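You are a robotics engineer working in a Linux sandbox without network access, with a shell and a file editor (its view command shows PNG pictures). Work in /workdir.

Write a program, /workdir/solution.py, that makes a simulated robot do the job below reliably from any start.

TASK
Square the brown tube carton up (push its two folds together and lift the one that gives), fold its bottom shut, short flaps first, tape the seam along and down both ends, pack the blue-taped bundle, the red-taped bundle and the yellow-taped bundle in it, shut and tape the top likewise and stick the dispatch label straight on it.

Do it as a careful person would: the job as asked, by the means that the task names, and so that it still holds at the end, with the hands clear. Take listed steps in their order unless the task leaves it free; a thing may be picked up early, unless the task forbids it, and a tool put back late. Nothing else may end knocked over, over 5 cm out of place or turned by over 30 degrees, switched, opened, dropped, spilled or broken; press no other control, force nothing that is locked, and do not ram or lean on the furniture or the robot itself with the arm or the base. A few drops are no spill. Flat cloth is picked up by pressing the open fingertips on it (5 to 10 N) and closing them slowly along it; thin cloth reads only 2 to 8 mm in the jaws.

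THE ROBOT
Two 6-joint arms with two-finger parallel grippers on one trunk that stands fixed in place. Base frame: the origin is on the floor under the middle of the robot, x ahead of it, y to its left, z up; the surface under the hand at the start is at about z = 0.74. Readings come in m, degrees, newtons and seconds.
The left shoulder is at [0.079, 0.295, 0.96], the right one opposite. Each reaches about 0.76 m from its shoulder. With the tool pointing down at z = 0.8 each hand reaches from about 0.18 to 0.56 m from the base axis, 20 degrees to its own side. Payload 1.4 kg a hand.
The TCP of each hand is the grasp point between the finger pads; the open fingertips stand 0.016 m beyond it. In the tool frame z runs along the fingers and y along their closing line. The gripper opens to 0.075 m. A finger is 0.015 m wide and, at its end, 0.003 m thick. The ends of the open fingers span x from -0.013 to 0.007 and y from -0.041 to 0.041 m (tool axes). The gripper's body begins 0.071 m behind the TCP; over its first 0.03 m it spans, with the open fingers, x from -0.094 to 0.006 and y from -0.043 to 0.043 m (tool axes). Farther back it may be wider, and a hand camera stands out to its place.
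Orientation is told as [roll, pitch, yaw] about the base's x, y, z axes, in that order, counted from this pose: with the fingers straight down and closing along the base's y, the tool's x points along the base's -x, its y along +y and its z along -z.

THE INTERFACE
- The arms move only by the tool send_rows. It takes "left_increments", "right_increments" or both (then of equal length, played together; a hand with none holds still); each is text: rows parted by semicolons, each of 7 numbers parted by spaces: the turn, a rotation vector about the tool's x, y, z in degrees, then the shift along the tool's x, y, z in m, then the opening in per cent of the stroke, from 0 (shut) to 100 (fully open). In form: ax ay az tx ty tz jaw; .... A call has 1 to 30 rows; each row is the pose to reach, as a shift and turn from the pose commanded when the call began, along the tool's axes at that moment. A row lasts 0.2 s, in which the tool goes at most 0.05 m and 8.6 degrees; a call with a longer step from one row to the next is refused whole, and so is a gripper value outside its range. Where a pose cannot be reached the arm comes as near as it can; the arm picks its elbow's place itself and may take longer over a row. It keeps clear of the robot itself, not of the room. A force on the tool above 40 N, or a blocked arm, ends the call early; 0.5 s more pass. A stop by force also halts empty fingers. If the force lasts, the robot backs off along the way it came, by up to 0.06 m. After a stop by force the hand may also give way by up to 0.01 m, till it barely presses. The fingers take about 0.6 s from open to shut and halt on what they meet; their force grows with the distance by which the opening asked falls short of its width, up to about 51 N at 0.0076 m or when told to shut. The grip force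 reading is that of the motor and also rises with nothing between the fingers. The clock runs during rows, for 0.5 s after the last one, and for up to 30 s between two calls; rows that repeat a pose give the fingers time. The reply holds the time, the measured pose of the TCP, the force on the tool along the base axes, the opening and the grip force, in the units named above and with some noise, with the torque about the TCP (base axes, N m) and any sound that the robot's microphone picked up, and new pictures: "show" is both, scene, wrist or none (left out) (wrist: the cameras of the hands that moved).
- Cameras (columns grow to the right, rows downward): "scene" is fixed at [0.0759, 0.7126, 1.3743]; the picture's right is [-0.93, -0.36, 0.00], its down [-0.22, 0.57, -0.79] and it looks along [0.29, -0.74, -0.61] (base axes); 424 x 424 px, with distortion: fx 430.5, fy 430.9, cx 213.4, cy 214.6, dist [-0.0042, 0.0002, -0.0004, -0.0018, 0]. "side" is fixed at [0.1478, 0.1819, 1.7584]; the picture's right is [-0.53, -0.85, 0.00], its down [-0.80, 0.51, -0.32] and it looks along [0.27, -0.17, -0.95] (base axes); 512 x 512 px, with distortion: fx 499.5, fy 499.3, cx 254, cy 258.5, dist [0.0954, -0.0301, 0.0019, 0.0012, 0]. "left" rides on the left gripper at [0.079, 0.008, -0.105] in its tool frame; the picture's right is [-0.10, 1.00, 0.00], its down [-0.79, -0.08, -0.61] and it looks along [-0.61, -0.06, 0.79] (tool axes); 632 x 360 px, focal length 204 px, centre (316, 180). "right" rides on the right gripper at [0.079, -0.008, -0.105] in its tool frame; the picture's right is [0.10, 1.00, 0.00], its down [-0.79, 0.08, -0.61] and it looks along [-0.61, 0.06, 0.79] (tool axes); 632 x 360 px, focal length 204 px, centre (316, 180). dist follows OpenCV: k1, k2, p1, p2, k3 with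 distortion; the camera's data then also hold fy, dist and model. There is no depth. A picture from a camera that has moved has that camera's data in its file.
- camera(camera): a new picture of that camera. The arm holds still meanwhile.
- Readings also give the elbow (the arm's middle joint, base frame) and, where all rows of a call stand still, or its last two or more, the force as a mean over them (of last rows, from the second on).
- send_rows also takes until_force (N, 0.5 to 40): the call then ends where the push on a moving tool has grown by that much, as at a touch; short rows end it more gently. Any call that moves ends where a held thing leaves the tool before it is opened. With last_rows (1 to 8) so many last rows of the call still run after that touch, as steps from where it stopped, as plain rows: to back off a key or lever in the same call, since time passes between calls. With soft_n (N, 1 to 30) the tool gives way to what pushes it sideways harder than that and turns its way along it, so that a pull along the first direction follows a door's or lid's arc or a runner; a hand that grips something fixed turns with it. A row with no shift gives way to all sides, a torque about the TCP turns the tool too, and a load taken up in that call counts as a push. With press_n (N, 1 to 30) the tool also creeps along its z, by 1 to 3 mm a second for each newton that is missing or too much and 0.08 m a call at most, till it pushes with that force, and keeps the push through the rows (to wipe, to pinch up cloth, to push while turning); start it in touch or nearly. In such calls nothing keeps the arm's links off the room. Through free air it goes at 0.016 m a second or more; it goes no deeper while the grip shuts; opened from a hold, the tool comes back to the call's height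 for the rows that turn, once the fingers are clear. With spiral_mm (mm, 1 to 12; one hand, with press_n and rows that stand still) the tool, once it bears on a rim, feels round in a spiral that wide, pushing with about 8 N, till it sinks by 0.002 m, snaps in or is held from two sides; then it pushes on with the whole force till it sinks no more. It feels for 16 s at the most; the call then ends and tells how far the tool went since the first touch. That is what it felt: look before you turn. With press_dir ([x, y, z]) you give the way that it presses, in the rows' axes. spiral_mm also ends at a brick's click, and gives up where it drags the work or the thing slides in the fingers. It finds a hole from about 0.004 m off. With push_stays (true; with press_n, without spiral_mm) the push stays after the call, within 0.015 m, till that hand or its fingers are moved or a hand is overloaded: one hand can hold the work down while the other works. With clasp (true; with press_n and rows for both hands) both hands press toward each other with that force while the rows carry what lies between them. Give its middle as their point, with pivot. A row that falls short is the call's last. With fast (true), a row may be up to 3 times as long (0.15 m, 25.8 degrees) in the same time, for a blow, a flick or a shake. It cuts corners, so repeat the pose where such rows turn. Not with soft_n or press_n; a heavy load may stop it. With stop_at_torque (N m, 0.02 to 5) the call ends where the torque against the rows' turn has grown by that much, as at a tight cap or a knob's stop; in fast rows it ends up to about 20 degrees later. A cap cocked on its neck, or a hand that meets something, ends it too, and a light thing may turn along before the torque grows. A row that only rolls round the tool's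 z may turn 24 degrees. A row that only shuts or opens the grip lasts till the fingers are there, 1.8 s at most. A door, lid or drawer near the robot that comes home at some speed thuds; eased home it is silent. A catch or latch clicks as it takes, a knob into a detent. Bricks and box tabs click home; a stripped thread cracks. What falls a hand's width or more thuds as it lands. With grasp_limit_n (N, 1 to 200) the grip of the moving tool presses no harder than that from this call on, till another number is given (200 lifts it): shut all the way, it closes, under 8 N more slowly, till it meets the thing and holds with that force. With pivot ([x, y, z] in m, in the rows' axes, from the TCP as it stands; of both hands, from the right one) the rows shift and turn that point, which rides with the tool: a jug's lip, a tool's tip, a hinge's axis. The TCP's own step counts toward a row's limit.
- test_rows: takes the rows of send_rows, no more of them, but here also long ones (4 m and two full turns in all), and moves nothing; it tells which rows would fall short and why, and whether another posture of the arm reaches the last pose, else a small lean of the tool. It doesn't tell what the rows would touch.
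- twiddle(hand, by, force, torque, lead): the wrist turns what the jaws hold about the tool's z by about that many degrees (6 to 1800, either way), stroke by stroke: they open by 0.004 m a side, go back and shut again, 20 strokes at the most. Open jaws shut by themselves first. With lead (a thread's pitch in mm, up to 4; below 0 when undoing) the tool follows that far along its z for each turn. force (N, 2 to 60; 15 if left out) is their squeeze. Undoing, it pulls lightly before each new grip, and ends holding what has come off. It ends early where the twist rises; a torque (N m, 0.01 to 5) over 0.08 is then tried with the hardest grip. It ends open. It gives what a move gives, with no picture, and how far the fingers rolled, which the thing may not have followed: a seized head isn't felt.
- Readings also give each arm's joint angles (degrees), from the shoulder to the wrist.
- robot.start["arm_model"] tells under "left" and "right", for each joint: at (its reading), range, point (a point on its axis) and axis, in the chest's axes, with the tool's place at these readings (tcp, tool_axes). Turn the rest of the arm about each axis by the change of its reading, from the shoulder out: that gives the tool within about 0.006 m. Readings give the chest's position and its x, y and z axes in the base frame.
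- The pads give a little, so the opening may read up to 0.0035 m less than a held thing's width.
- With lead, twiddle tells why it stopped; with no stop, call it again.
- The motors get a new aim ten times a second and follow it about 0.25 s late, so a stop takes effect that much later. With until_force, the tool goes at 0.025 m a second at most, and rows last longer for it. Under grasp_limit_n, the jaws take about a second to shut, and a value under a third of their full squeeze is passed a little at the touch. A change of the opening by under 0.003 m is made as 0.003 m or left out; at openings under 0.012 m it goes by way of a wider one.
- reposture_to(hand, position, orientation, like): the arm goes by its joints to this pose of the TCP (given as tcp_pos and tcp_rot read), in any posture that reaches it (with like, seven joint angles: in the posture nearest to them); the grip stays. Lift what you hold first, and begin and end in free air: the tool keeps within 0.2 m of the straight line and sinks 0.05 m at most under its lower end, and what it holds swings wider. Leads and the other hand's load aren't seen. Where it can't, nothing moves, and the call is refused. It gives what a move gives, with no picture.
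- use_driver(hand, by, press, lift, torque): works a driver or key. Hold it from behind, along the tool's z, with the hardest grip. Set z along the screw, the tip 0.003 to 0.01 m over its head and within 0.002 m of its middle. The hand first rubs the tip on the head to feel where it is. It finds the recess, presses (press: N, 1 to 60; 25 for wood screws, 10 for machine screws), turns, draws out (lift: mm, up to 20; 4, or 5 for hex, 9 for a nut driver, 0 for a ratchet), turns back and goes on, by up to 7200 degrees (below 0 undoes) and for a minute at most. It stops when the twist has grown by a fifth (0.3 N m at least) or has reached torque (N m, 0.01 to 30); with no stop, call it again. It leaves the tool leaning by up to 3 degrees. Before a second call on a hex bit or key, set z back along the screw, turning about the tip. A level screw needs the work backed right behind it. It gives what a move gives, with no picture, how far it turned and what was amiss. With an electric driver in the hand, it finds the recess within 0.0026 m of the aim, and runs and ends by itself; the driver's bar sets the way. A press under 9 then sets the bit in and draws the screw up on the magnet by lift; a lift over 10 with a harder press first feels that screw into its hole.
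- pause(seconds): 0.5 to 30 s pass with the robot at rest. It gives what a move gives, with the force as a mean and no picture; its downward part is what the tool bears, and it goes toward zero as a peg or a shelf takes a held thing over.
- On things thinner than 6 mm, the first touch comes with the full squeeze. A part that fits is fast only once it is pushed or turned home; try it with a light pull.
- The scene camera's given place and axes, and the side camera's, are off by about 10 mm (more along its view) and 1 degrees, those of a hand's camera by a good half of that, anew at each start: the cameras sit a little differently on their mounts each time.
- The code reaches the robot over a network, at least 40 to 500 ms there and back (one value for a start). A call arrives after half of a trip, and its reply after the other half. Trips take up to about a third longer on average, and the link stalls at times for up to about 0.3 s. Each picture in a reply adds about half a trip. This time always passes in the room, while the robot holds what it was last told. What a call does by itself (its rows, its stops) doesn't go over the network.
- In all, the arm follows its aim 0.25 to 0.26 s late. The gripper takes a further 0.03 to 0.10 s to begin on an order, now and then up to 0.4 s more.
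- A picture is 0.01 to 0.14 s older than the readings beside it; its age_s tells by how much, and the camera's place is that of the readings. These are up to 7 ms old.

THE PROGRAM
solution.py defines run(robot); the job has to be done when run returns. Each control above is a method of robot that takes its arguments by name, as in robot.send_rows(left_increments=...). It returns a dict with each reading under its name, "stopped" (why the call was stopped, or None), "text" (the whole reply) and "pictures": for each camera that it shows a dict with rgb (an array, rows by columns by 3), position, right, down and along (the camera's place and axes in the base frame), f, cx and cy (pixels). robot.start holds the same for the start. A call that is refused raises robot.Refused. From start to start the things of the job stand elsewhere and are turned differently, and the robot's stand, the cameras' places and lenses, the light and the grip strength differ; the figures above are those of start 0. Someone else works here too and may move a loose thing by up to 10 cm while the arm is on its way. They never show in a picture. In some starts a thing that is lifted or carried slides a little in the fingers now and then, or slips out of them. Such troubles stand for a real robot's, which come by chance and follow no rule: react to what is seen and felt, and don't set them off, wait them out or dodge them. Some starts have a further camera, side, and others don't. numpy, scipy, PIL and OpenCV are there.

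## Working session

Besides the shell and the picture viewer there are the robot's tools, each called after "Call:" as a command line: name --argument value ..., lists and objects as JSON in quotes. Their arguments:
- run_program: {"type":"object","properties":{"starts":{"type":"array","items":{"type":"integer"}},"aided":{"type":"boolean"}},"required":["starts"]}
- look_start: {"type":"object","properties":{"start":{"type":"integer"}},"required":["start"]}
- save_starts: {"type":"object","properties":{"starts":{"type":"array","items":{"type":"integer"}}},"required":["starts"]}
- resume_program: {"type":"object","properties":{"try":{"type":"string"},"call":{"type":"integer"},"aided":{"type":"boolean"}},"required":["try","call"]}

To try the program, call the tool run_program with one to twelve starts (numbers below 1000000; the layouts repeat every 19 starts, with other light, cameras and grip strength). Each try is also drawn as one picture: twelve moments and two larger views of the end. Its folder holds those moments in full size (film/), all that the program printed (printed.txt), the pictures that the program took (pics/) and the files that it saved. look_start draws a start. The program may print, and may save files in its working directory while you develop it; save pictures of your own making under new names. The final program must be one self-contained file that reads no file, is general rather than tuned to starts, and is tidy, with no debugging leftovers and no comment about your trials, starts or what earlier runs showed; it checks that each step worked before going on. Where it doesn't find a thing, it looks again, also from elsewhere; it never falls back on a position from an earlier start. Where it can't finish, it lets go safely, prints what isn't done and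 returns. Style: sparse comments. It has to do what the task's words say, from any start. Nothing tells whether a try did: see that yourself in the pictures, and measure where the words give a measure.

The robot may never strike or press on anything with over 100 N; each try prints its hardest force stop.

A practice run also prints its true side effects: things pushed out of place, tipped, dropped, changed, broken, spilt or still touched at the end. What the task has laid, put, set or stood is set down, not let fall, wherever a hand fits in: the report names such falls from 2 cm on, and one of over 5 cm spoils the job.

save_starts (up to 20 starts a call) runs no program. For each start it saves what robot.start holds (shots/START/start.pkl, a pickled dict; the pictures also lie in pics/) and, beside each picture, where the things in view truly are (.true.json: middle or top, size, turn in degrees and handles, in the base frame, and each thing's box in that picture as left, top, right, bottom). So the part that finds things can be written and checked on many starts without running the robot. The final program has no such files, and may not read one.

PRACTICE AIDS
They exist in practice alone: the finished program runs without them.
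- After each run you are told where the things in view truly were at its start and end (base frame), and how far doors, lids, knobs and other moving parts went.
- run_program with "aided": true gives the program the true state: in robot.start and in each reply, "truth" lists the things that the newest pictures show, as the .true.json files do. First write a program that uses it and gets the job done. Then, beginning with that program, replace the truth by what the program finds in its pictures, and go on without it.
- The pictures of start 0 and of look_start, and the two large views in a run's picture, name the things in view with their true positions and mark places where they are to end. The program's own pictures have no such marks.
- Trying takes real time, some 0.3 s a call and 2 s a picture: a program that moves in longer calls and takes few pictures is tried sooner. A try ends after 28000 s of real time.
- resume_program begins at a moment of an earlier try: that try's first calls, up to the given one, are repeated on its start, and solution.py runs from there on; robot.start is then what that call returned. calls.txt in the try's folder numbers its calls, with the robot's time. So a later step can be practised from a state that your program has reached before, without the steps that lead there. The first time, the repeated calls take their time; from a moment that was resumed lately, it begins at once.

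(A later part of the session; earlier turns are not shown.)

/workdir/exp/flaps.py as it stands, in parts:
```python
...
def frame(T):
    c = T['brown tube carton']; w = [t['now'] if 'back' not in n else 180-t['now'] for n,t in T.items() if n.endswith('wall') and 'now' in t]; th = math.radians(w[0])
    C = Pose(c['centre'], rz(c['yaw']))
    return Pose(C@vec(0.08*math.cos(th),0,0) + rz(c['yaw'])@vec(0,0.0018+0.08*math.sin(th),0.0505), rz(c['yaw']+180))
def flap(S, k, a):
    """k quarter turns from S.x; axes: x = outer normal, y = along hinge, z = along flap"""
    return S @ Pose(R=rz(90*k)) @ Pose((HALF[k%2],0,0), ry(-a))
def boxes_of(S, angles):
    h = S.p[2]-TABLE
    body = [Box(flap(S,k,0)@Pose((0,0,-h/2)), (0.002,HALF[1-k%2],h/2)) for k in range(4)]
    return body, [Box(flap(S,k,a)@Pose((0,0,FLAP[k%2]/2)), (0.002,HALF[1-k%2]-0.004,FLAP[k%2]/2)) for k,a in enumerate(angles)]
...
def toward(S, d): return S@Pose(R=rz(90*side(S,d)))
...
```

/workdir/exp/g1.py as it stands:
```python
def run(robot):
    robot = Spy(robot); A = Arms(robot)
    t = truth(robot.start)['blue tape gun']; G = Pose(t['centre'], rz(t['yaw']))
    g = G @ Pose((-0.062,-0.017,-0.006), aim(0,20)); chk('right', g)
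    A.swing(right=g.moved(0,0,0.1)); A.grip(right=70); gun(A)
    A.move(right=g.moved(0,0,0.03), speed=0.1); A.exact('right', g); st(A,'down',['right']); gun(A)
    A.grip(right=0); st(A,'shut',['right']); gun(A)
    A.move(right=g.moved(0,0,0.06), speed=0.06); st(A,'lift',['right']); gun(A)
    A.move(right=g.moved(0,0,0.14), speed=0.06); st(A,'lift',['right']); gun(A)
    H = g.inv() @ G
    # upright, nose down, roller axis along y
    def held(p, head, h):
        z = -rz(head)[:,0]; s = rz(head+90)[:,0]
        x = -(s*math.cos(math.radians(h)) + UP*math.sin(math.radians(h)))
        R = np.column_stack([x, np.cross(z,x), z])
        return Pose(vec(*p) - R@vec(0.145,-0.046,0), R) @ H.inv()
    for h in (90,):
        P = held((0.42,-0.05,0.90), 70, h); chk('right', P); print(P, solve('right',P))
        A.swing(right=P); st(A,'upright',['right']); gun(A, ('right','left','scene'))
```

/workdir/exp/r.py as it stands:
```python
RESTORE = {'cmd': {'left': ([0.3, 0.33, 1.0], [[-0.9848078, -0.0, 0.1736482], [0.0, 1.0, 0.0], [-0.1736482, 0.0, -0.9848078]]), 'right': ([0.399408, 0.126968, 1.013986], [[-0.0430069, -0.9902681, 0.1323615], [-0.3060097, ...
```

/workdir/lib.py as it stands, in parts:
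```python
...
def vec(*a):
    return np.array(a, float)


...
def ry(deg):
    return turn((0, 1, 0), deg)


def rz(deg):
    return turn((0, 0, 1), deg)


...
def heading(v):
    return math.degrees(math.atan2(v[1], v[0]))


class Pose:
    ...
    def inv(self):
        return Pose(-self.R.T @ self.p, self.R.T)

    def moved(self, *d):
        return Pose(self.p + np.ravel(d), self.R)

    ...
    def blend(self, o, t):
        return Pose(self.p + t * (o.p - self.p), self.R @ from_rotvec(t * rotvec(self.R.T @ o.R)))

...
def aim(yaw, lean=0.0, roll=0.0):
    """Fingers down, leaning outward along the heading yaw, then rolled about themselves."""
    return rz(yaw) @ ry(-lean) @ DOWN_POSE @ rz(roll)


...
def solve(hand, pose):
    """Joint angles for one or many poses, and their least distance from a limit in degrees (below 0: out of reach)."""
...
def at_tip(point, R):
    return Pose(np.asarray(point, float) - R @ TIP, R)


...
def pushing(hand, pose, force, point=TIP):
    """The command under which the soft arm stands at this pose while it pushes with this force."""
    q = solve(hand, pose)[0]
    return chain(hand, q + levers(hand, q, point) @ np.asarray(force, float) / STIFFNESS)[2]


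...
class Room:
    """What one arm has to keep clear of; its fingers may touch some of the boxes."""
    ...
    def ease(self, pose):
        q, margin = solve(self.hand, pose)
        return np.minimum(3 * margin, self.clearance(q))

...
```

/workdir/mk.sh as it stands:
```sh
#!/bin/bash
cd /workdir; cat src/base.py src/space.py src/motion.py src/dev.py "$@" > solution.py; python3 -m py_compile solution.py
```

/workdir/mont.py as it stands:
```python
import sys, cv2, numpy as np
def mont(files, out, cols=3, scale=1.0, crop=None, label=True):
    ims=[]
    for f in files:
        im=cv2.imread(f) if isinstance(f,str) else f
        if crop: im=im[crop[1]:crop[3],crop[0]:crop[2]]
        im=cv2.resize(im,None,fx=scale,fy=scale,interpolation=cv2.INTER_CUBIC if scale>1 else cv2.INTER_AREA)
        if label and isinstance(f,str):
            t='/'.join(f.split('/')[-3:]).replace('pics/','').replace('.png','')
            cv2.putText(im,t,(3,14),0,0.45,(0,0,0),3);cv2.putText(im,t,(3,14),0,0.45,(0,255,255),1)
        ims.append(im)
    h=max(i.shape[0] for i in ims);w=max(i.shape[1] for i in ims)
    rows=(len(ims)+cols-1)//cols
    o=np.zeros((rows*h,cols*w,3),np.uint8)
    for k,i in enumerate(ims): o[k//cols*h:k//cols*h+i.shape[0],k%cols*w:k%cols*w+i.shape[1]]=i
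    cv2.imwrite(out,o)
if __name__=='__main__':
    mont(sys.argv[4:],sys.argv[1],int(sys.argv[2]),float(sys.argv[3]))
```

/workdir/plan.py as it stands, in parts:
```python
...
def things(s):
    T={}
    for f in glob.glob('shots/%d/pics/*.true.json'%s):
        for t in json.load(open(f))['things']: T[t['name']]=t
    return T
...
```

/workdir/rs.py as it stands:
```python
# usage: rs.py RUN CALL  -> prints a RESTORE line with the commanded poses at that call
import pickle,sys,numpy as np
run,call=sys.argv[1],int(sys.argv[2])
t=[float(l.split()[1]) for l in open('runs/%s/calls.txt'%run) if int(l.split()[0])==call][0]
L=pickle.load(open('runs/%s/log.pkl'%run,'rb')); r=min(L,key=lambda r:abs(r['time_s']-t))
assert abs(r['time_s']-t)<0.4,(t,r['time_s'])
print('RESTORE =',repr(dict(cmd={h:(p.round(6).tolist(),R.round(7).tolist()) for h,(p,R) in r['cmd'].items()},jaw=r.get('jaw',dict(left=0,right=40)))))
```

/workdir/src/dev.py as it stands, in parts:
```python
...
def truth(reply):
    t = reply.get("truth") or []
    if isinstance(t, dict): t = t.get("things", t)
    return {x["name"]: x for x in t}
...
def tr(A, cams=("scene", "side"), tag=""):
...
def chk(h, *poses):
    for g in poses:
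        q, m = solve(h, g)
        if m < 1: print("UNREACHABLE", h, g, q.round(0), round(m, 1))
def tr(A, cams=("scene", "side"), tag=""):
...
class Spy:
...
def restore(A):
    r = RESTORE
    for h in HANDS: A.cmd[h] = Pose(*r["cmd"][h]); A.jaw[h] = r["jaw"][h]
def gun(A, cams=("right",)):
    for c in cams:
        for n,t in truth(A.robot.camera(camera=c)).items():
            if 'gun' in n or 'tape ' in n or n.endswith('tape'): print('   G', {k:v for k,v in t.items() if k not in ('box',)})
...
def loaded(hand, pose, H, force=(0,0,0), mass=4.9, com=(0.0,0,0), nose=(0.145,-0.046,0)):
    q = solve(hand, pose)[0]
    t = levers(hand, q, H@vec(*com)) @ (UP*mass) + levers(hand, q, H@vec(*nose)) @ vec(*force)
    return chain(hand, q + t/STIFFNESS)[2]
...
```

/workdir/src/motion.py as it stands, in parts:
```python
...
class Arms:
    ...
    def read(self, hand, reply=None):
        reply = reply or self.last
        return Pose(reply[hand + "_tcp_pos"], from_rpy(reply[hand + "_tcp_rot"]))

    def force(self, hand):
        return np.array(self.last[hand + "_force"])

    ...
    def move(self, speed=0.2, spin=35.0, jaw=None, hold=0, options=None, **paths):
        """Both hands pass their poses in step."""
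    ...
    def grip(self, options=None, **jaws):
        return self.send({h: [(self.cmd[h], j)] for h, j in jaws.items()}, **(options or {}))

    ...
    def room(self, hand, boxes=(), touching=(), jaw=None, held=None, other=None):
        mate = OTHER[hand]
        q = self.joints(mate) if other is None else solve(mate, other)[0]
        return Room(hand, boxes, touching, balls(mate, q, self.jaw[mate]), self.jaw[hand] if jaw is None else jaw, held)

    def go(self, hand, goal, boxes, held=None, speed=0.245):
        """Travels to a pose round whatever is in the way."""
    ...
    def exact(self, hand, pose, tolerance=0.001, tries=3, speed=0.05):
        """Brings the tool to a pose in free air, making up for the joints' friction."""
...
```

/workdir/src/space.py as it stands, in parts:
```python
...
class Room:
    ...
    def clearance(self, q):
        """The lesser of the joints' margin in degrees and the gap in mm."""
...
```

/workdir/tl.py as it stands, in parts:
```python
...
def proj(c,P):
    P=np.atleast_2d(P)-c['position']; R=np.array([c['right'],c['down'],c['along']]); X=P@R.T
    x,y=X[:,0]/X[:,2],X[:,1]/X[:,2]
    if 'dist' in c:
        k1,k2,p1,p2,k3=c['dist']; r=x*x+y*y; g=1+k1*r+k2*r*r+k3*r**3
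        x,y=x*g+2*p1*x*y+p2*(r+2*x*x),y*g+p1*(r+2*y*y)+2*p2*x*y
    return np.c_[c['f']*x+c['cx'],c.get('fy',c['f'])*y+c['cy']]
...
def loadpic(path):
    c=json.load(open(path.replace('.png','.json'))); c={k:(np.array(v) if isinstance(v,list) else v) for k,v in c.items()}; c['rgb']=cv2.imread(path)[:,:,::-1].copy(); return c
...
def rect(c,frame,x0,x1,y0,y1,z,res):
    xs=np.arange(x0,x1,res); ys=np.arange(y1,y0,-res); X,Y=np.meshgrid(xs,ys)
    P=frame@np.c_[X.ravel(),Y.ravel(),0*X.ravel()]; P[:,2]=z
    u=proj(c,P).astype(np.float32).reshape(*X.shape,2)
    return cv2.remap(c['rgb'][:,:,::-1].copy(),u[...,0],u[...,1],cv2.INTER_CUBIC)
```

View /workdir/v/a.png

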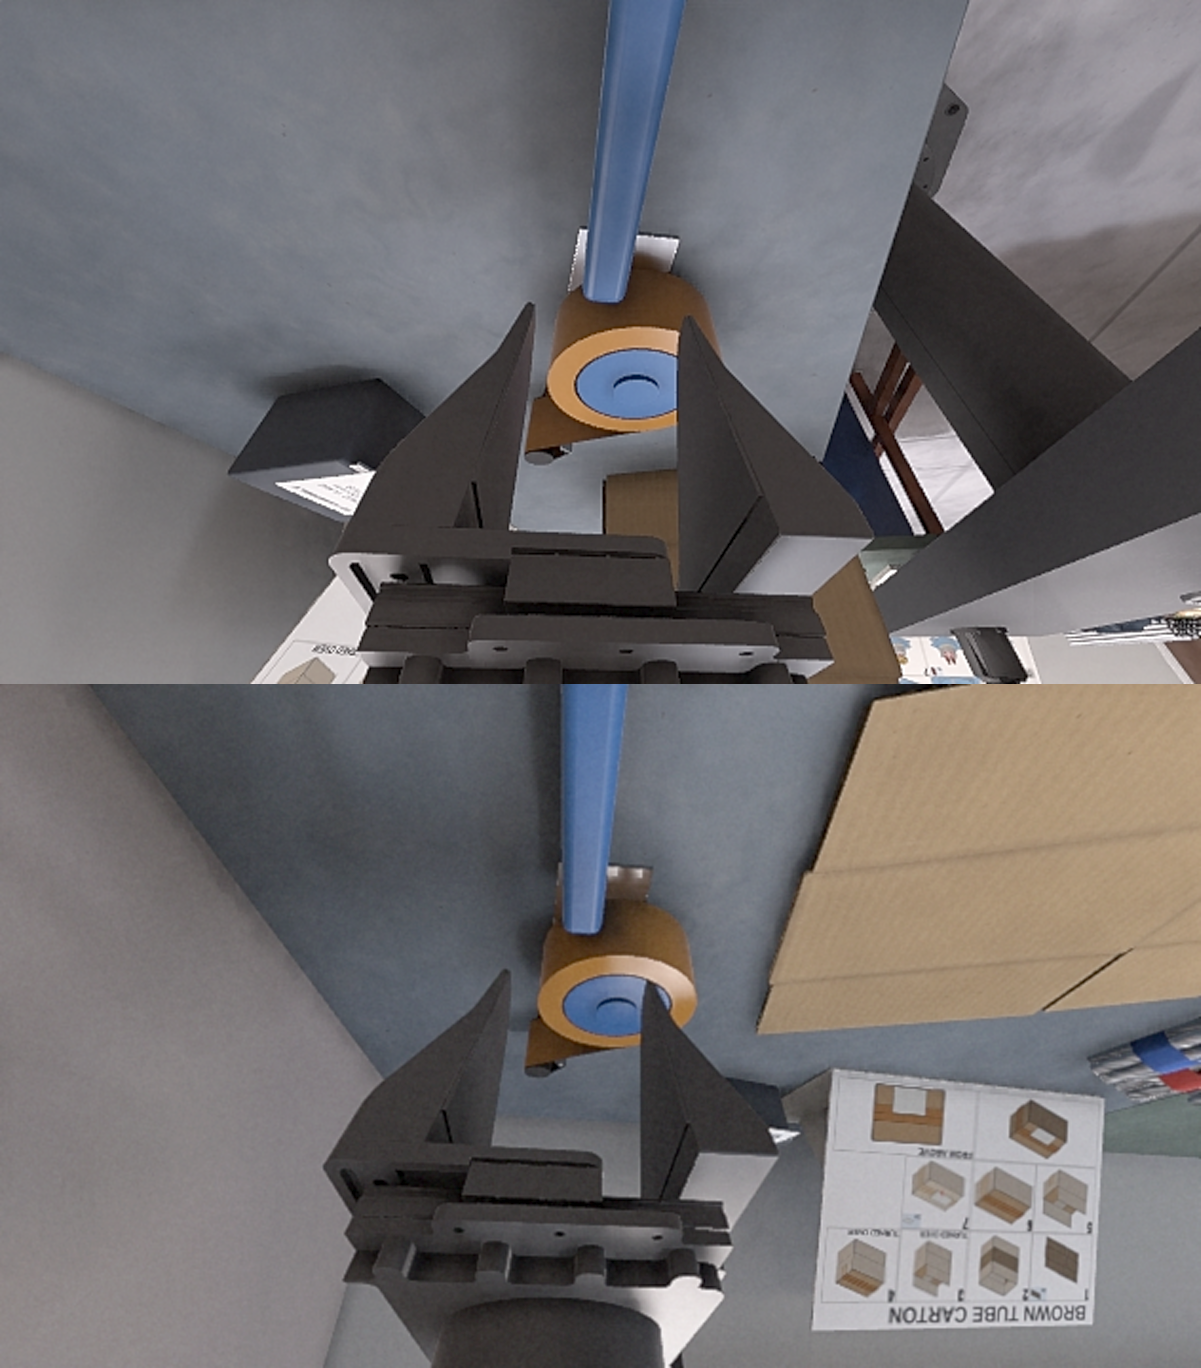

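```bash
cd /workdir && python3 mont.py v/a.png 2 1.2 runs/034_start4/pics/046_left.png runs/034_start4/pics/057_left.png runs/034_start4/pics/066_left.png runs/034_start4/pics/075_left.png; python3 - <<'E'
import cv2,numpy as np,json,glob
from tl import *
ims=[]
for s in range(19):
    f='shots/%d/pics/000_side.png'%s
    if not os.path.exists(f): continue
    T={t['name']:t for t in json.load(open(f.replace('.png','.true.json')))['things']}
    if 'blue tape gun' not in T: continue
    c=loadpic(f); t=T['blue tape gun']; 
    ims.append(rect(c,Pose(t['centre'],rz(t['yaw'])),-0.18,0.18,-0.09,0.09,0.785,0.0005)); print(s,c['position'],t['centre'])
cv2.imwrite('v/b.png',(255*(np.vstack(ims[:3])/255.)**0.7).astype(np.uint8))
E
```

```text
1 [-0.0469  0.5925  1.9104] [0.393, -0.548, 0.769]
2 [-0.4172  0.6807  2.0505] [0.393, -0.598, 0.769]
4 [0.133 0.305 1.792] [0.443, -0.398, 0.769]
6 [-0.6061  1.29    2.1109] [0.393, -0.548, 0.769]
7 [0.1555 0.9187 1.6984] [0.493, -0.498, 0.769]
8 [0.0139 0.7853 1.1763] [0.343, -0.398, 0.769]
9 [-0.1124  0.4551  1.606 ] [0.343, -0.598, 0.769]
13 [-0.4584  0.6707  2.1327] [0.343, -0.598, 0.769]
18 [-0.6644  1.2747  2.1933] [0.343, -0.548, 0.769]
```

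View /workdir/v/a.png

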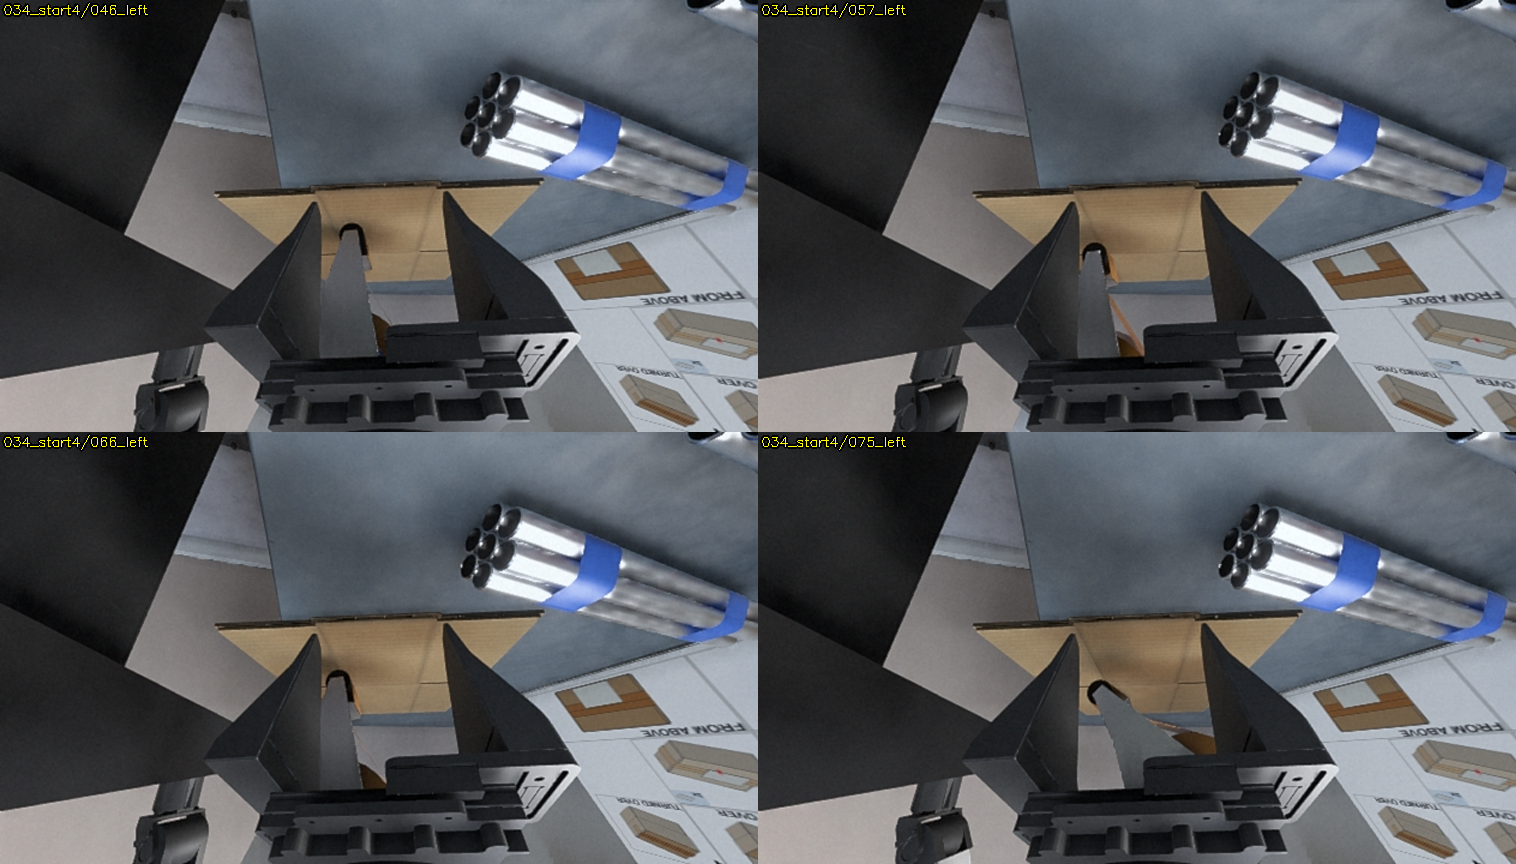

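View /workdir/v/b.png

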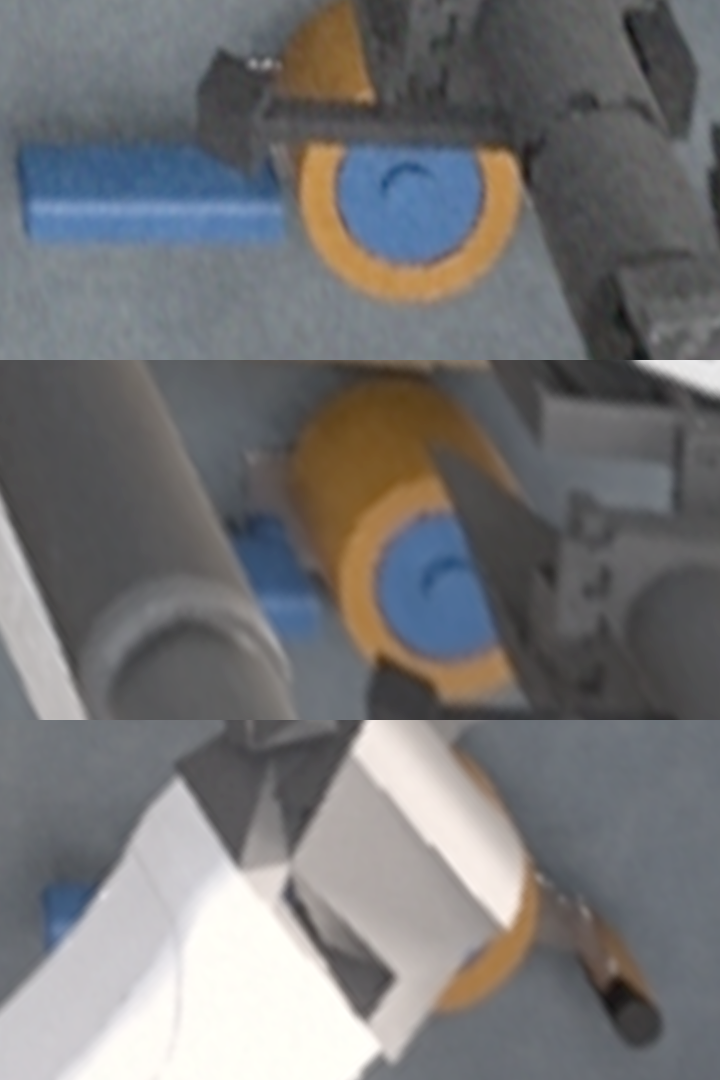

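```bash
cd /workdir && cat >> exp/flaps.py <<'E'
ROLLER = vec(0.145,-0.046,0)
def gun_at(S, x, z, h):
    """S.x = travel direction; roller centre at (x,0,z) in S"""
    R = S.R @ ry(-h) @ np.array([[-1,0,0],[0,0,1.0],[0,1,0]])
    return Pose(S@vec(x,0,z) - R@ROLLER, R)
def rgrip(lean): return Pose((-0.060,-0.017,-0.006), aim(180,lean))
E
cat > t.py <<'E'
from lib import *
exec(open('exp/flaps.py').read())
print(gun_at(Pose(R=rz(180)),0,0,60).R.round(2))
way=[(-0.155,-0.05,75),(-0.135,-0.05,75),(-0.135,0.01,72),(-0.10,0.015,65),(-0.05,0.015,62),(0.05,0.015,50),(0.125,0.015,38),(0.135,-0.05,35),(0.135,-0.05,62),(0.16,-0.05,62)]
res=[]
for head in (45,55,65,75,85):
 for cx in (0.38,0.42,0.46):
  for cy in (-0.1,-0.05,0,0.05):
    S=Pose((cx,cy,0.922),rz(head+90))
    best=max((min(Room('right').ease(gun_at(S,*w)@rgrip(l))/3 for w in way),l) for l in (-20,-10,0,10,20))
    st=max((Room('left').ease(at_tip(S@vec(0.085,0,0),aim(head-90,l)))/3,l) for l in (35,45,55))
    G=flap(S,3,0).inv()@at_tip(flap(S,3,0)@vec(0,0,0.058)+S.R[:,0]*0.088, aim(head-90,72))
    pin=solve('left',flap(S,3,60)@G)[1]
    pl=max((min(solve('left',at_tip(flap(S,3,a)@vec(0,0,0.066),aim(head+180+d,55)))[1] for a in (30,90)),d) for d in (0,20,40,60))
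    res.append((min(best[0],st[0],pin,pl[0]),head,cx,cy,best,st,pin,pl))
for r in sorted(res)[::-1][:14]: print(np.round(np.hstack(r),2))
E
python3 t.py
```

```text
[[ 0.5   0.87 -0.  ]
 [-0.   -0.   -1.  ]
 [-0.87  0.5   0.  ]]
[2.487e+01 7.500e+01 4.600e-01 5.000e-02 2.487e+01 0.000e+00 4.371e+01
 3.500e+01 2.588e+01 5.368e+01 6.000e+01]
[24.8  45.    0.46 -0.1  24.8   0.   53.96 35.   31.18 31.45 60.  ]
[ 2.275e+01  4.500e+01  4.600e-01 -5.000e-02  2.275e+01  0.000e+00
  5.396e+01  3.500e+01  2.584e+01  4.017e+01  6.000e+01]
[22.49 65.    0.46  0.   22.49  0.   45.58 35.   27.29 62.67 60.  ]
[22.28 55.    0.46 -0.1  22.28  0.   48.89 35.   35.77 43.85 60.  ]
[ 2.198e+01  5.500e+01  4.600e-01 -5.000e-02  2.198e+01  0.000e+00
  4.889e+01  3.500e+01  3.031e+01  5.370e+01  6.000e+01]
[20.22 55.    0.46  0.   20.22  0.   48.89 35.   20.93 53.56 60.  ]
[ 19.86  75.     0.46   0.    19.86 -10.    43.71  35.    25.8   59.28
  60.  ]
[ 1.950e+01  6.500e+01  4.600e-01 -5.000e-02  1.950e+01  0.000e+00
  4.558e+01  3.500e+01  3.584e+01  6.442e+01  6.000e+01]
[ 1.835e+01  7.500e+01  4.600e-01 -5.000e-02  1.835e+01 -2.000e+01
  4.371e+01  3.500e+01  2.246e+01  6.673e+01  6.000e+01]
[1.783e+01 6.500e+01 4.600e-01 5.000e-02 1.949e+01 0.000e+00 4.558e+01
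 3.500e+01 1.783e+01 5.733e+01 6.000e+01]
[17.81 45.    0.46  0.   23.1  10.   53.96 35.   17.81 45.71 60.  ]
[ 1.704e+01  4.500e+01  4.200e-01 -5.000e-02  1.704e+01  1.000e+01
  4.651e+01  3.500e+01  2.022e+01  5.137e+01  6.000e+01]
[ 16.42  65.     0.46  -0.1   16.42 -10.    45.58  35.    32.41  53.36
  60.  ]
```

```bash
cd /workdir && python3 rs.py 061_start5 144 > exp/r.py && cat > exp/x.py <<'E'
def run(robot):
    robot = Spy(robot); A = Arms(robot); restore(A)
    S = toward(frame(tr(A,('scene','side'))), vec(0,1,0)); u = S.R[:,0]
    G = flap(S,3,0).inv()@at_tip(flap(S,3,0)@vec(0,0,0.058)+u*0.088, aim(heading(-u),72))
    body, fl = boxes_of(S,[90,0,90,80])
    A.go('right', Pose((0.36,-0.42,1.0),aim(0,10)), body+fl)
    E = Pose((0.45,-0.05,S.p[2]), rz(150))
    A.move(left=[pushing('left',flap(S,3,a)@G,(0,0,-f)) for a,f in ((65,5),(50,3))], speed=0.06); tr(A,('side',))
    A.move(left=[pushing('left',flap(S.blend(E,t),3,50)@G,(0,0,-2.5)) for t in np.linspace(0,1,7)], speed=0.06, spin=20); st(A,'yawed',['left'])
    A.move(left=[pushing('left',flap(E,3,a)@G,(0,0,-7)) for a in (50,65,80)], speed=0.06)
    S = toward(frame(tr(A,('scene','side'))), vec(-1,0,0)); print(S); u = S.R[:,0]; body, fl = boxes_of(S,[90,0,90,80])
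    def face(h, k, a, f=0, r=0.066, out=0, along=0, yaw=0):
        F = flap(S,k,a); n = flap(S,k,0).R[:,0]; g = at_tip(F@vec(0.006+out,0,r)+u*along, aim(heading(-n)+yaw, 55)); chk(h,g)
        return pushing(h, g, -f*F.R[:,0])
    A.go('right', face('right',1,0,out=0.03), body+fl)
    for aa,f in (((0,10,20),5),((35,50),6),((70,90),7),((90,),10)):
        A.move(right=[face('right',1,a,f) for a in aa], speed=0.05); st(A,str(aa[-1])); T=tr(A,('side',))
    A.move(left=[pushing('left',flap(S,3,a)@G,(0,0,-f)) for a,f in ((60,4),(42,0))], speed=0.06); A.grip(left=30); A.move(left=flap(S,3,42)@G@Pose((0,0,-0.06)), speed=0.08); tr(A,('side',))
    A.grip(left=0); body, fl = boxes_of(S,[90,90,90,38])
    A.go('left', face('left',3,38,out=0.03,along=0.06,yaw=30), body+fl)
    for aa,f in (((38,50),4),((70,90),7),((90,),10)):
        A.move(left=[face('left',3,a,f,along=0.06,yaw=30) for a in aa], speed=0.05); st(A,str(aa[-1])); T=tr(A,('side',))
    A.move(left=[face('left',3,a,along=0.06,yaw=30) for a in (80,60,40,20)], right=[face('right',1,a) for a in (80,60,40,20)], speed=0.08); tr(A,('side','scene'))
E
./mk.sh exp/r.py exp/flaps.py exp/x.py
```

```text
(no output)
```

Call:
resume_program --try "061_start5" --call 144 --aided true

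```text
start 5: the program ran to its end; ended at 287 s after 33 calls; force stops 0; side effects: none; picture: runs/062_start5/film.png
truly, at the start (base frame, m): brown tube carton middle [0.46, -0.09, 0.742], turned -90.0 degrees; blue-taped bundle middle [0.435, 0.068, 0.758], turned 86.0 degrees; brown tube carton inside top [0.415, -0.09, 0.823], turned -90.0 degrees; red-taped bundle middle [0.426, 0.141, 0.758], turned -94.0 degrees; yellow-taped bundle middle [0.574, 0.281, 0.758], turned -51.0 degrees; dispatch label middle [0.685, -0.3, 0.815], turned -90.0 degrees; brown tube carton front bottom flap middle [0.369, -0.09, 0.742], turned to 0.0 degrees (shut 90.0, open 0.0); brown tube carton left bottom flap middle [0.373, -0.05, 0.748], turned to 0.0 degrees (shut 90.0, open 0.0); brown tube carton back bottom flap middle [0.369, -0.25, 0.751], turned to 0.0 degrees (shut 90.0, open 0.0); brown tube carton left wall middle [0.46, -0.05, 0.748], turned to 2.0 degrees (shut 90.0, open 0.0); brown tube carton back wall middle [0.46, -0.25, 0.751], turned to 178.0 degrees (shut 90.0, open 0.0); brown tube carton front top flap middle [0.551, -0.09, 0.742], turned to 0.0 degrees (shut 90.0, open 0.0); brown tube carton left top flap middle [0.547, -0.05, 0.748], turned to 0.0 degrees (shut 90.0, open 0.0); brown tube carton back top flap middle [0.551, -0.25, 0.751], turned to 0.0 degrees (shut 90.0, open 0.0); leaflet middle [0.0, 0.799, 0.873], turned 0.0 degrees
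truly, at the end (base frame, m): brown tube carton middle [0.408, -0.112, 0.871], turned -30.0 degrees; blue-taped bundle middle [0.37, 0.31, 0.758], turned 90.0 degrees; red-taped bundle middle [0.368, 0.38, 0.758], turned -90.0 degrees; yellow-taped bundle middle [0.58, 0.308, 0.758], turned -66.0 degrees; dispatch label middle [0.685, -0.3, 0.815], turned -90.0 degrees; brown tube carton front bottom flap middle [0.424, -0.084, 0.947], turned to 52.7 degrees (shut 90.0, open 0.0); brown tube carton back bottom flap middle [0.468, 0.006, 0.947], turned to 51.7 degrees (shut 90.0, open 0.0); brown tube carton left bottom flap middle [0.376, 0.002, 0.919], turned to 88.7 degrees (shut 90.0, open 0.0); brown tube carton back wall middle [0.484, 0.033, 0.871], turned to 88.0 degrees (shut 90.0, open 0.0); brown tube carton right bottom flap middle [0.516, -0.081, 0.919], turned to 88.8 degrees (shut 90.0, open 0.0); brown tube carton left wall middle [0.34, 0.021, 0.871], turned to 92.0 degrees (shut 90.0, open 0.0); brown tube carton right wall middle [0.552, -0.1, 0.871], turned to 92.0 degrees (shut 90.0, open 0.0); brown tube carton front top flap middle [0.408, -0.111, 0.78], turned to 0.7 degrees (shut 90.0, open 0.0); brown tube carton back top flap middle [0.484, 0.033, 0.78], turned to 0.6 degrees (shut 90.0, open 0.0); brown tube carton left top flap middle [0.34, 0.021, 0.784], turned to 0.1 degrees (shut 90.0, open 0.0); brown tube carton right top flap middle [0.552, -0.1, 0.784], turned to 0.0 degrees (shut 90.0, open 0.0)
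truly, parts that move: brown tube carton front bottom flap turns from 90 (shut) to 0 (open) degrees: 0 at the start, 0 to 90.3 on the way, 52.7 at the end; brown tube carton left bottom flap turns from 90 (shut) to 0 (open) degrees: 0 at the start, 0 to 128.7 on the way, 88.7 at the end; brown tube carton back bottom flap turns from 90 (shut) to 0 (open) degrees: 0 at the start, -1.4 to 90.3 on the way, 51.7 at the end; brown tube carton left wall turns from 90 (shut) to 0 (open) degrees: 2 at the start, 2 to 92.3 on the way, 92 at the end; brown tube carton back wall turns from 90 (shut) to 0 (open) degrees: 178 at the start, 87.7 to 178 on the way, 88 at the end; brown tube carton front top flap turns from 90 (shut) to 0 (open) degrees: 0 at the start, -0.7 to 1.6 on the way, 0.7 at the end; brown tube carton left top flap turns from 90 (shut) to 0 (open) degrees: 0 at the start, 0 to 0.1 on the way, 0.1 at the end; brown tube carton back top flap turns from 90 (shut) to 0 (open) degrees: 0 at the start, -1.2 to 1.1 on the way, 0.6 at the end
 lb=86 lt=0 lw=88 rb=89 rt=0
[yawed] t=250  
   l (0.377 0.041 0.953|74 -35 -96) e[4 5 7] push[-2.4 -0.0 -0.8] w2.6
   T  ([0.401, -0.112, 0.872], -30.0, 90) [0.442, -0.041, 0.916] kb=81 kt=-1 kw=92 fb=0 ft=1 lb=89 lt=0 lw=88 rb=90 rt=0 rw=88
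(0.4448 -0.0429 0.9225 | 180.0 -0.0 -30.0)
[20] t=258  
   l (0.372 0.030 0.926|86 -8 -100) e[6 1 26] push[-1.4 -1.1 -6.5] w2.6
   r (0.407 -0.105 1.006|-2 -58 63) e[-1 -3 8] push[2.2 2.8 -3.3] w0.0
   T  ([0.403, -0.108, 0.872], -29.0, 90) [0.443, -0.036, 0.916] kb=81 kt=0 kw=92 fb=13 ft=-0 lb=89 lt=0 lw=88 rb=90 rw=88
[50] t=261  
   l (0.373 0.030 0.926|86 -8 -100) e[6 2 26] push[-1.5 -1.2 -6.5] w2.6
   r (0.422 -0.079 0.991|-2 -58 63) e[9 6 30] push[2.1 2.6 -6.1] w0.0
   T  ([0.404, -0.107, 0.871], -29.0, 90) [0.443, -0.035, 0.916] kb=81 kt=1 kw=92 fb=37 ft=-1 lb=89 lt=0 lw=88 rb=90 rw=88
[90] t=263  
   l (0.373 0.031 0.925|86 -7 -100) e[6 2 25] push[-1.8 -1.2 -5.8] w2.6
   r (0.440 -0.068 0.956|-4 -58 64) e[35 18 61] push[2.2 3.0 -11.8] w0.0
   T  ([0.413, -0.112, 0.871], -29.0, 90) [0.453, -0.04, 0.916] kb=82 kt=1 kw=89 fb=69 ft=-1 lb=89 lt=0 lw=91 rb=89 rw=91
[90] t=265  
   l (0.373 0.031 0.925|86 -6 -100) e[6 2 25] push[-1.8 -1.2 -5.7] w2.6
   r (0.440 -0.068 0.954|-4 -58 63) e[47 25 75] push[1.7 2.5 -13.8] w0.0
   T  ([0.414, -0.112, 0.871], -29.0, 90) [0.453, -0.04, 0.916] kb=82 kt=1 kw=88 fb=70 ft=-1 lb=90 lt=0 lw=92 rb=89 rw=92
   T  ([0.408, -0.113, 0.871], -30.0, 90) [0.449, -0.042, 0.916] kb=44 kt=0 kw=88 fb=90 ft=1 lb=90 lw=92 rb=90 rt=0 rw=92
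[50] t=279  
   l (0.402 0.032 0.968|-5 -54 -87) e[5 3 4] push[0.0 -2.0 -2.3] w0.0
   r (0.431 -0.071 0.934|-0 -55 60) e[39 22 55] push[-0.7 -0.4 -9.5] w0.0
   T  ([0.408, -0.113, 0.871], -30.0, 90) [0.449, -0.042, 0.916] kb=60 kt=-0 kw=88 fb=90 ft=2 lb=90 lt=0 lw=92 rb=90 rw=92
[90] t=281  
   l (0.404 0.017 0.936|1 -54 -90) e[16 -15 35] push[-0.3 -1.0 -6.9] w0.0
   r (0.431 -0.071 0.934|-0 -55 60) e[39 23 55] push[-0.8 -0.4 -9.4] w0.0
   T  ([0.408, -0.113, 0.871], -30.0, 90) [0.448, -0.042, 0.916] kb=90 kt=-0 kw=88 fb=90 ft=2 lb=90 lt=0 lw=92 rb=90 rw=92
[90] t=283  
   l (0.406 0.017 0.935|2 -55 -91) e[26 -23 47] push[-0.9 -0.0 -9.6] w0.0
   r (0.431 -0.071 0.934|-0 -55 60) e[39 23 55] push[-0.8 -0.4 -9.4] w0.0
   T  ([0.408, -0.113, 0.871], -30.0, 90) [0.448, -0.042, 0.916] kb=90 kt=-0 kw=88 fb=90 ft=2 lb=90 lt=0 lw=92 rb=90 rw=92
   T  ([0.408, -0.112, 0.871], -30.0, 90) [0.449, -0.041, 0.916] kb=52 kt=1 kw=88 fb=53 ft=1 lb=89 lt=0 lw=92 rb=89 rt=0 rw=92
```

```bash
cd /workdir
c=$(grep send_rows runs/062_start5/calls.txt | tail -1 | cut -d' ' -f1); echo $c; python3 rs.py 062_start5 $c > exp/r.py && cat >> exp/flaps.py <<'E'
GUNB = np.array([(-0.14,-0.017,0,0.022),(-0.10,-0.017,0,0.022),(0.025,0.005,0,0.062),(0.10,-0.025,0,0.032),(0.14,-0.043,0,0.029)])
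def heldballs(H, B): return np.c_[H@B[:,:3], B[:,3]]
E
cat > exp/x.py <<'E'
def run(robot):
    robot = Spy(robot); A = Arms(robot); restore(A)
    S = toward(frame(tr(A,('scene','side'))), vec(-1,0,0)); u = S.R[:,0]; body, fl = boxes_of(S,[90,52,90,52]); obs = body+fl
    G = Pose((0.493,-0.498,0.769), rz(5)); N = Pose((-0.062,-0.017,-0.006), aim(0,10))
    g = G@N; A.go('right', g.moved(0,0,0.07), obs); A.grip(right=70); A.move(right=g.moved(0,0,0.03), speed=0.15); A.exact('right', g); A.grip(right=0)
    G2 = Pose((0.44,-0.40,0.769), rz(80)); H = N.inv()
    A.move(right=[loaded('right',(G.blend(G2,t)@N).moved(0,0,0.03),H) for t in (0,0.33,0.66,1)]+[G2@N], speed=0.08); A.grip(right=70)
    A.move(right=(G2@N).moved(0,0,0.09)); t = truth(robot.camera(camera='right'))['blue tape gun']; G2 = Pose(t['centre'], rz(t['yaw'])); print(G2)
    N = rgrip(0); g = G2@N; H = N.inv(); chk('right', g)
    A.go('right', g.moved(0,0,0.08), obs); A.move(right=g.moved(0,0,0.03), speed=0.15); A.exact('right', g); A.grip(right=0); st(A,'gun',['right'])
    A.move(right=loaded('right',g.moved(0,0,0.12),H), speed=0.1)
    A.go('right', loaded('right', gun_at(S,-0.18,0.0,75)@N, H), obs, held=heldballs(H,GUNB), speed=0.15); st(A,'ready',['right']); gun(A,('side','right'))
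    def strad(z, f=0): return pushing('left', at_tip(S@vec(0.085,0,z), aim(heading(-u),45)), (0,0,-f))
    A.grip(left=65); A.go('left', strad(0.08), obs)
    A.move(left=[strad(0.045),strad(0.03,8)], speed=0.06); tr(A,('side',)); A.move(left=strad(0.015,13), jaw=dict(left=45), speed=0.05); A.move(left=strad(0.005,18), jaw=dict(left=35), speed=0.05); st(A,'strad'); tr(A,('side','left'))
E
./mk.sh exp/r.py exp/flaps.py exp/x.py
```

```text
175
```

Call:
resume_program --try "062_start5" --call 175 --aided true

```text
start 5: the program ran to its end; ended at 339 s after 30 calls; force stops 0; side effects: tube carton back bottom is still touched; tube carton front bottom is still touched; tc gun is still touched; picture: runs/063_start5/film.png
truly, at the start (base frame, m): brown tube carton middle [0.46, -0.09, 0.742], turned -90.0 degrees; blue-taped bundle middle [0.435, 0.068, 0.758], turned 86.0 degrees; brown tube carton inside top [0.415, -0.09, 0.823], turned -90.0 degrees; red-taped bundle middle [0.426, 0.141, 0.758], turned -94.0 degrees; yellow-taped bundle middle [0.574, 0.281, 0.758], turned -51.0 degrees; dispatch label middle [0.685, -0.3, 0.815], turned -90.0 degrees; brown tube carton front bottom flap middle [0.369, -0.09, 0.742], turned to 0.0 degrees (shut 90.0, open 0.0); brown tube carton left bottom flap middle [0.373, -0.05, 0.748], turned to 0.0 degrees (shut 90.0, open 0.0); brown tube carton back bottom flap middle [0.369, -0.25, 0.751], turned to 0.0 degrees (shut 90.0, open 0.0); brown tube carton left wall middle [0.46, -0.05, 0.748], turned to 2.0 degrees (shut 90.0, open 0.0); brown tube carton back wall middle [0.46, -0.25, 0.751], turned to 178.0 degrees (shut 90.0, open 0.0); brown tube carton front top flap middle [0.551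, -0.09, 0.742], turned to 0.0 degrees (shut 90.0, open 0.0); brown tube carton left top flap middle [0.547, -0.05, 0.748], turned to 0.0 degrees (shut 90.0, open 0.0); brown tube carton back top flap middle [0.551, -0.25, 0.751], turned to 0.0 degrees (shut 90.0, open 0.0); leaflet middle [0.0, 0.799, 0.873], turned 0.0 degrees
truly, at the end (base frame, m): brown tube carton middle [0.408, -0.11, 0.871], turned -30.0 degrees; blue-taped bundle middle [0.37, 0.31, 0.758], turned 90.0 degrees; brown tube carton inside top [0.449, -0.039, 0.916], turned -30.0 degrees; red-taped bundle middle [0.368, 0.38, 0.758], turned -90.0 degrees; yellow-taped bundle middle [0.58, 0.308, 0.758], turned -66.0 degrees; dispatch label middle [0.685, -0.3, 0.815], turned -90.0 degrees; brown tube carton left bottom flap middle [0.377, 0.004, 0.918], turned to 90.0 degrees (shut 90.0, open 0.0); brown tube carton left wall middle [0.341, 0.023, 0.871], turned to 92.0 degrees (shut 90.0, open 0.0); blue tape gun middle [0.603, -0.132, 1.073], turned -23.0 degrees; brown tube carton back bottom flap middle [0.464, -0.001, 0.922], turned to 90.3 degrees (shut 90.0, open 0.0); brown tube carton front bottom flap middle [0.428, -0.075, 0.922], turned to 90.3 degrees (shut 90.0, open 0.0); brown tube carton back wall middle [0.485, 0.035, 0.871], turned to 88.0 degrees (shut 90.0, open 0.0); brown tube carton left top flap middle [0.341, 0.023, 0.784], turned to 0.1 degrees (shut 90.0, open 0.0); brown tube carton right bottom flap middle [0.516, -0.079, 0.918], turned to 90.0 degrees (shut 90.0, open 0.0); brown tube carton back top flap middle [0.484, 0.034, 0.78], turned to 1.4 degrees (shut 90.0, open 0.0); brown tube carton right wall middle [0.552, -0.098, 0.871], turned to 92.0 degrees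 (shut 90.0, open 0.0)
truly, parts that move: brown tube carton front bottom flap turns from 90 (shut) to 0 (open) degrees: 0 at the start, 0 to 90.3 on the way, 90.3 at the end; brown tube carton left bottom flap turns from 90 (shut) to 0 (open) degrees: 0 at the start, 0 to 90 on the way, 90 at the end; brown tube carton back bottom flap turns from 90 (shut) to 0 (open) degrees: 0 at the start, 0 to 90.3 on the way, 90.3 at the end; brown tube carton left wall turns from 90 (shut) to 0 (open) degrees: 2 at the start, 2 to 92.3 on the way, 92 at the end; brown tube carton back wall turns from 90 (shut) to 0 (open) degrees: 178 at the start, 87.7 to 178 on the way, 88 at the end; brown tube carton front top flap turns from 90 (shut) to 0 (open) degrees: 0 at the start, -0.7 to 1.6 on the way, 0.7 at the end; brown tube carton left top flap turns from 90 (shut) to 0 (open) degrees: 0 at the start, 0 to 0.1 on the way, 0.1 at the end; brown tube carton back top flap turns from 90 (shut) to 0 (open) degrees: 0 at the start, -1.2 to 1.6 on the way, 1.4 at the end
   T  ([0.408, -0.112, 0.871], -30.0, 90) [0.449, -0.041, 0.916] kb=52 kt=1 kw=88 fb=53 ft=1 lb=89 lt=0 lw=92 rb=89 rt=0 rw=92
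(0.4390 -0.4020 0.7690 | 180.0 -0.0 -102.0)
[gun] t=314  
   r (0.443 -0.463 0.762|-0 -0 -102) e[-2 1 -1] push[0.1 -0.2 0.3] w21.8
[ready] t=327  
   r (0.585 -0.111 1.129|-91 -75 151) e[3 1 -45] push[-0.1 -0.3 5.1] w21.8
   G {'name': 'blue tape gun', 'centre': [0.604, -0.132, 1.073], 'size': [0.307, 0.125, 0.058], 'yaw': -23.0, 'tilt': 92, 'foot_top_z': [0.909, 1.238], 'handles': [[0.569, -0.115, 1.16]]}
   G {'name': 'blue tape gun', 'centre': [0.604, -0.132, 1.073], 'size': [0.307, 0.125, 0.058], 'yaw': -23.0, 'tilt': 92, 'foot_top_z': [0.909, 1.238], 'handles': [[0.569, -0.115, 1.16]]}
   T  ([0.408, -0.112, 0.871], -30.0, 90) [0.448, -0.041, 0.916] kb=76 kt=1 kw=88 fb=78 lb=89 lt=0 lw=92 rb=89 rw=92
[strad] t=338  
   l (0.352 0.018 0.928|1 -42 -31) e[54 -52 74] push[2.3 -1.2 -19.1] w26.4
   r (0.584 -0.111 1.129|-91 -75 151) e[2 1 -44] push[-0.1 -0.2 5.0] w21.8
   T  ([0.408, -0.11, 0.871], -30.0, 90) [0.449, -0.039, 0.916] kb=90 kt=1 kw=88 fb=90 lb=90 lt=0 lw=92 rb=90 rw=92
```

```bash
cd /workdir && c=$(grep send_rows runs/063_start5/calls.txt | tail -1 | cut -d' ' -f1); echo $c; python3 rs.py 063_start5 $c > exp/r.py && cat >> exp/flaps.py <<'E'
def everything(A, cams):
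    seen = {}
    for c in cams: seen.update(truth(A.robot.camera(camera=c)))
    for n,t in seen.items():
        if not any(k in n for k in ("flap","wall","leaflet","bundle","label","inside")): print('   E', {k:v for k,v in t.items() if k not in ('box','size','foot_top_z','handles')})
    print('   ', ' '.join('%s=%.0f'%(n[18:],t['now']) for n,t in seen.items() if 'now' in t and 'bottom' in n))
E
cat > exp/x.py <<'E'
def run(robot):
    robot = Spy(robot); A = Arms(robot); restore(A)
    S = toward(frame(tr(A,('scene','side'))), vec(-1,0,0)); u = S.R[:,0]
    N = rgrip(0); H = N.inv()
    def at(x,z,h,fx=0,fz=0):
        g = gun_at(S,x,z,h)@N; chk('right',g); return loaded('right', g, H, S.R@vec(fx,0,fz))
    def rep(tag):
        print(tag, 'roller', S.inv()@(A.read('right')@(H@ROLLER)), A.force('right'), 'gap', A.room('right').clearance(solve('right',A.read('right'))[0]).round()); everything(A,('side','left','scene'))
    A.move(right=[at(-0.16,-0.055,75),at(-0.14,-0.055,75)], speed=0.08); A.move(right=at(-0.134,-0.055,75,4), speed=0.03); rep('touch')
    A.move(right=at(-0.134,-0.005,75,4), speed=0.03); rep('up')
    A.move(right=[at(-0.131,0.009,75,3,-3),at(-0.122,0.013,72,0,-5),at(-0.09,0.013,72,0,-5)], speed=0.03); rep('top')
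E
./mk.sh exp/r.py exp/flaps.py exp/x.py
```

```text
203
```

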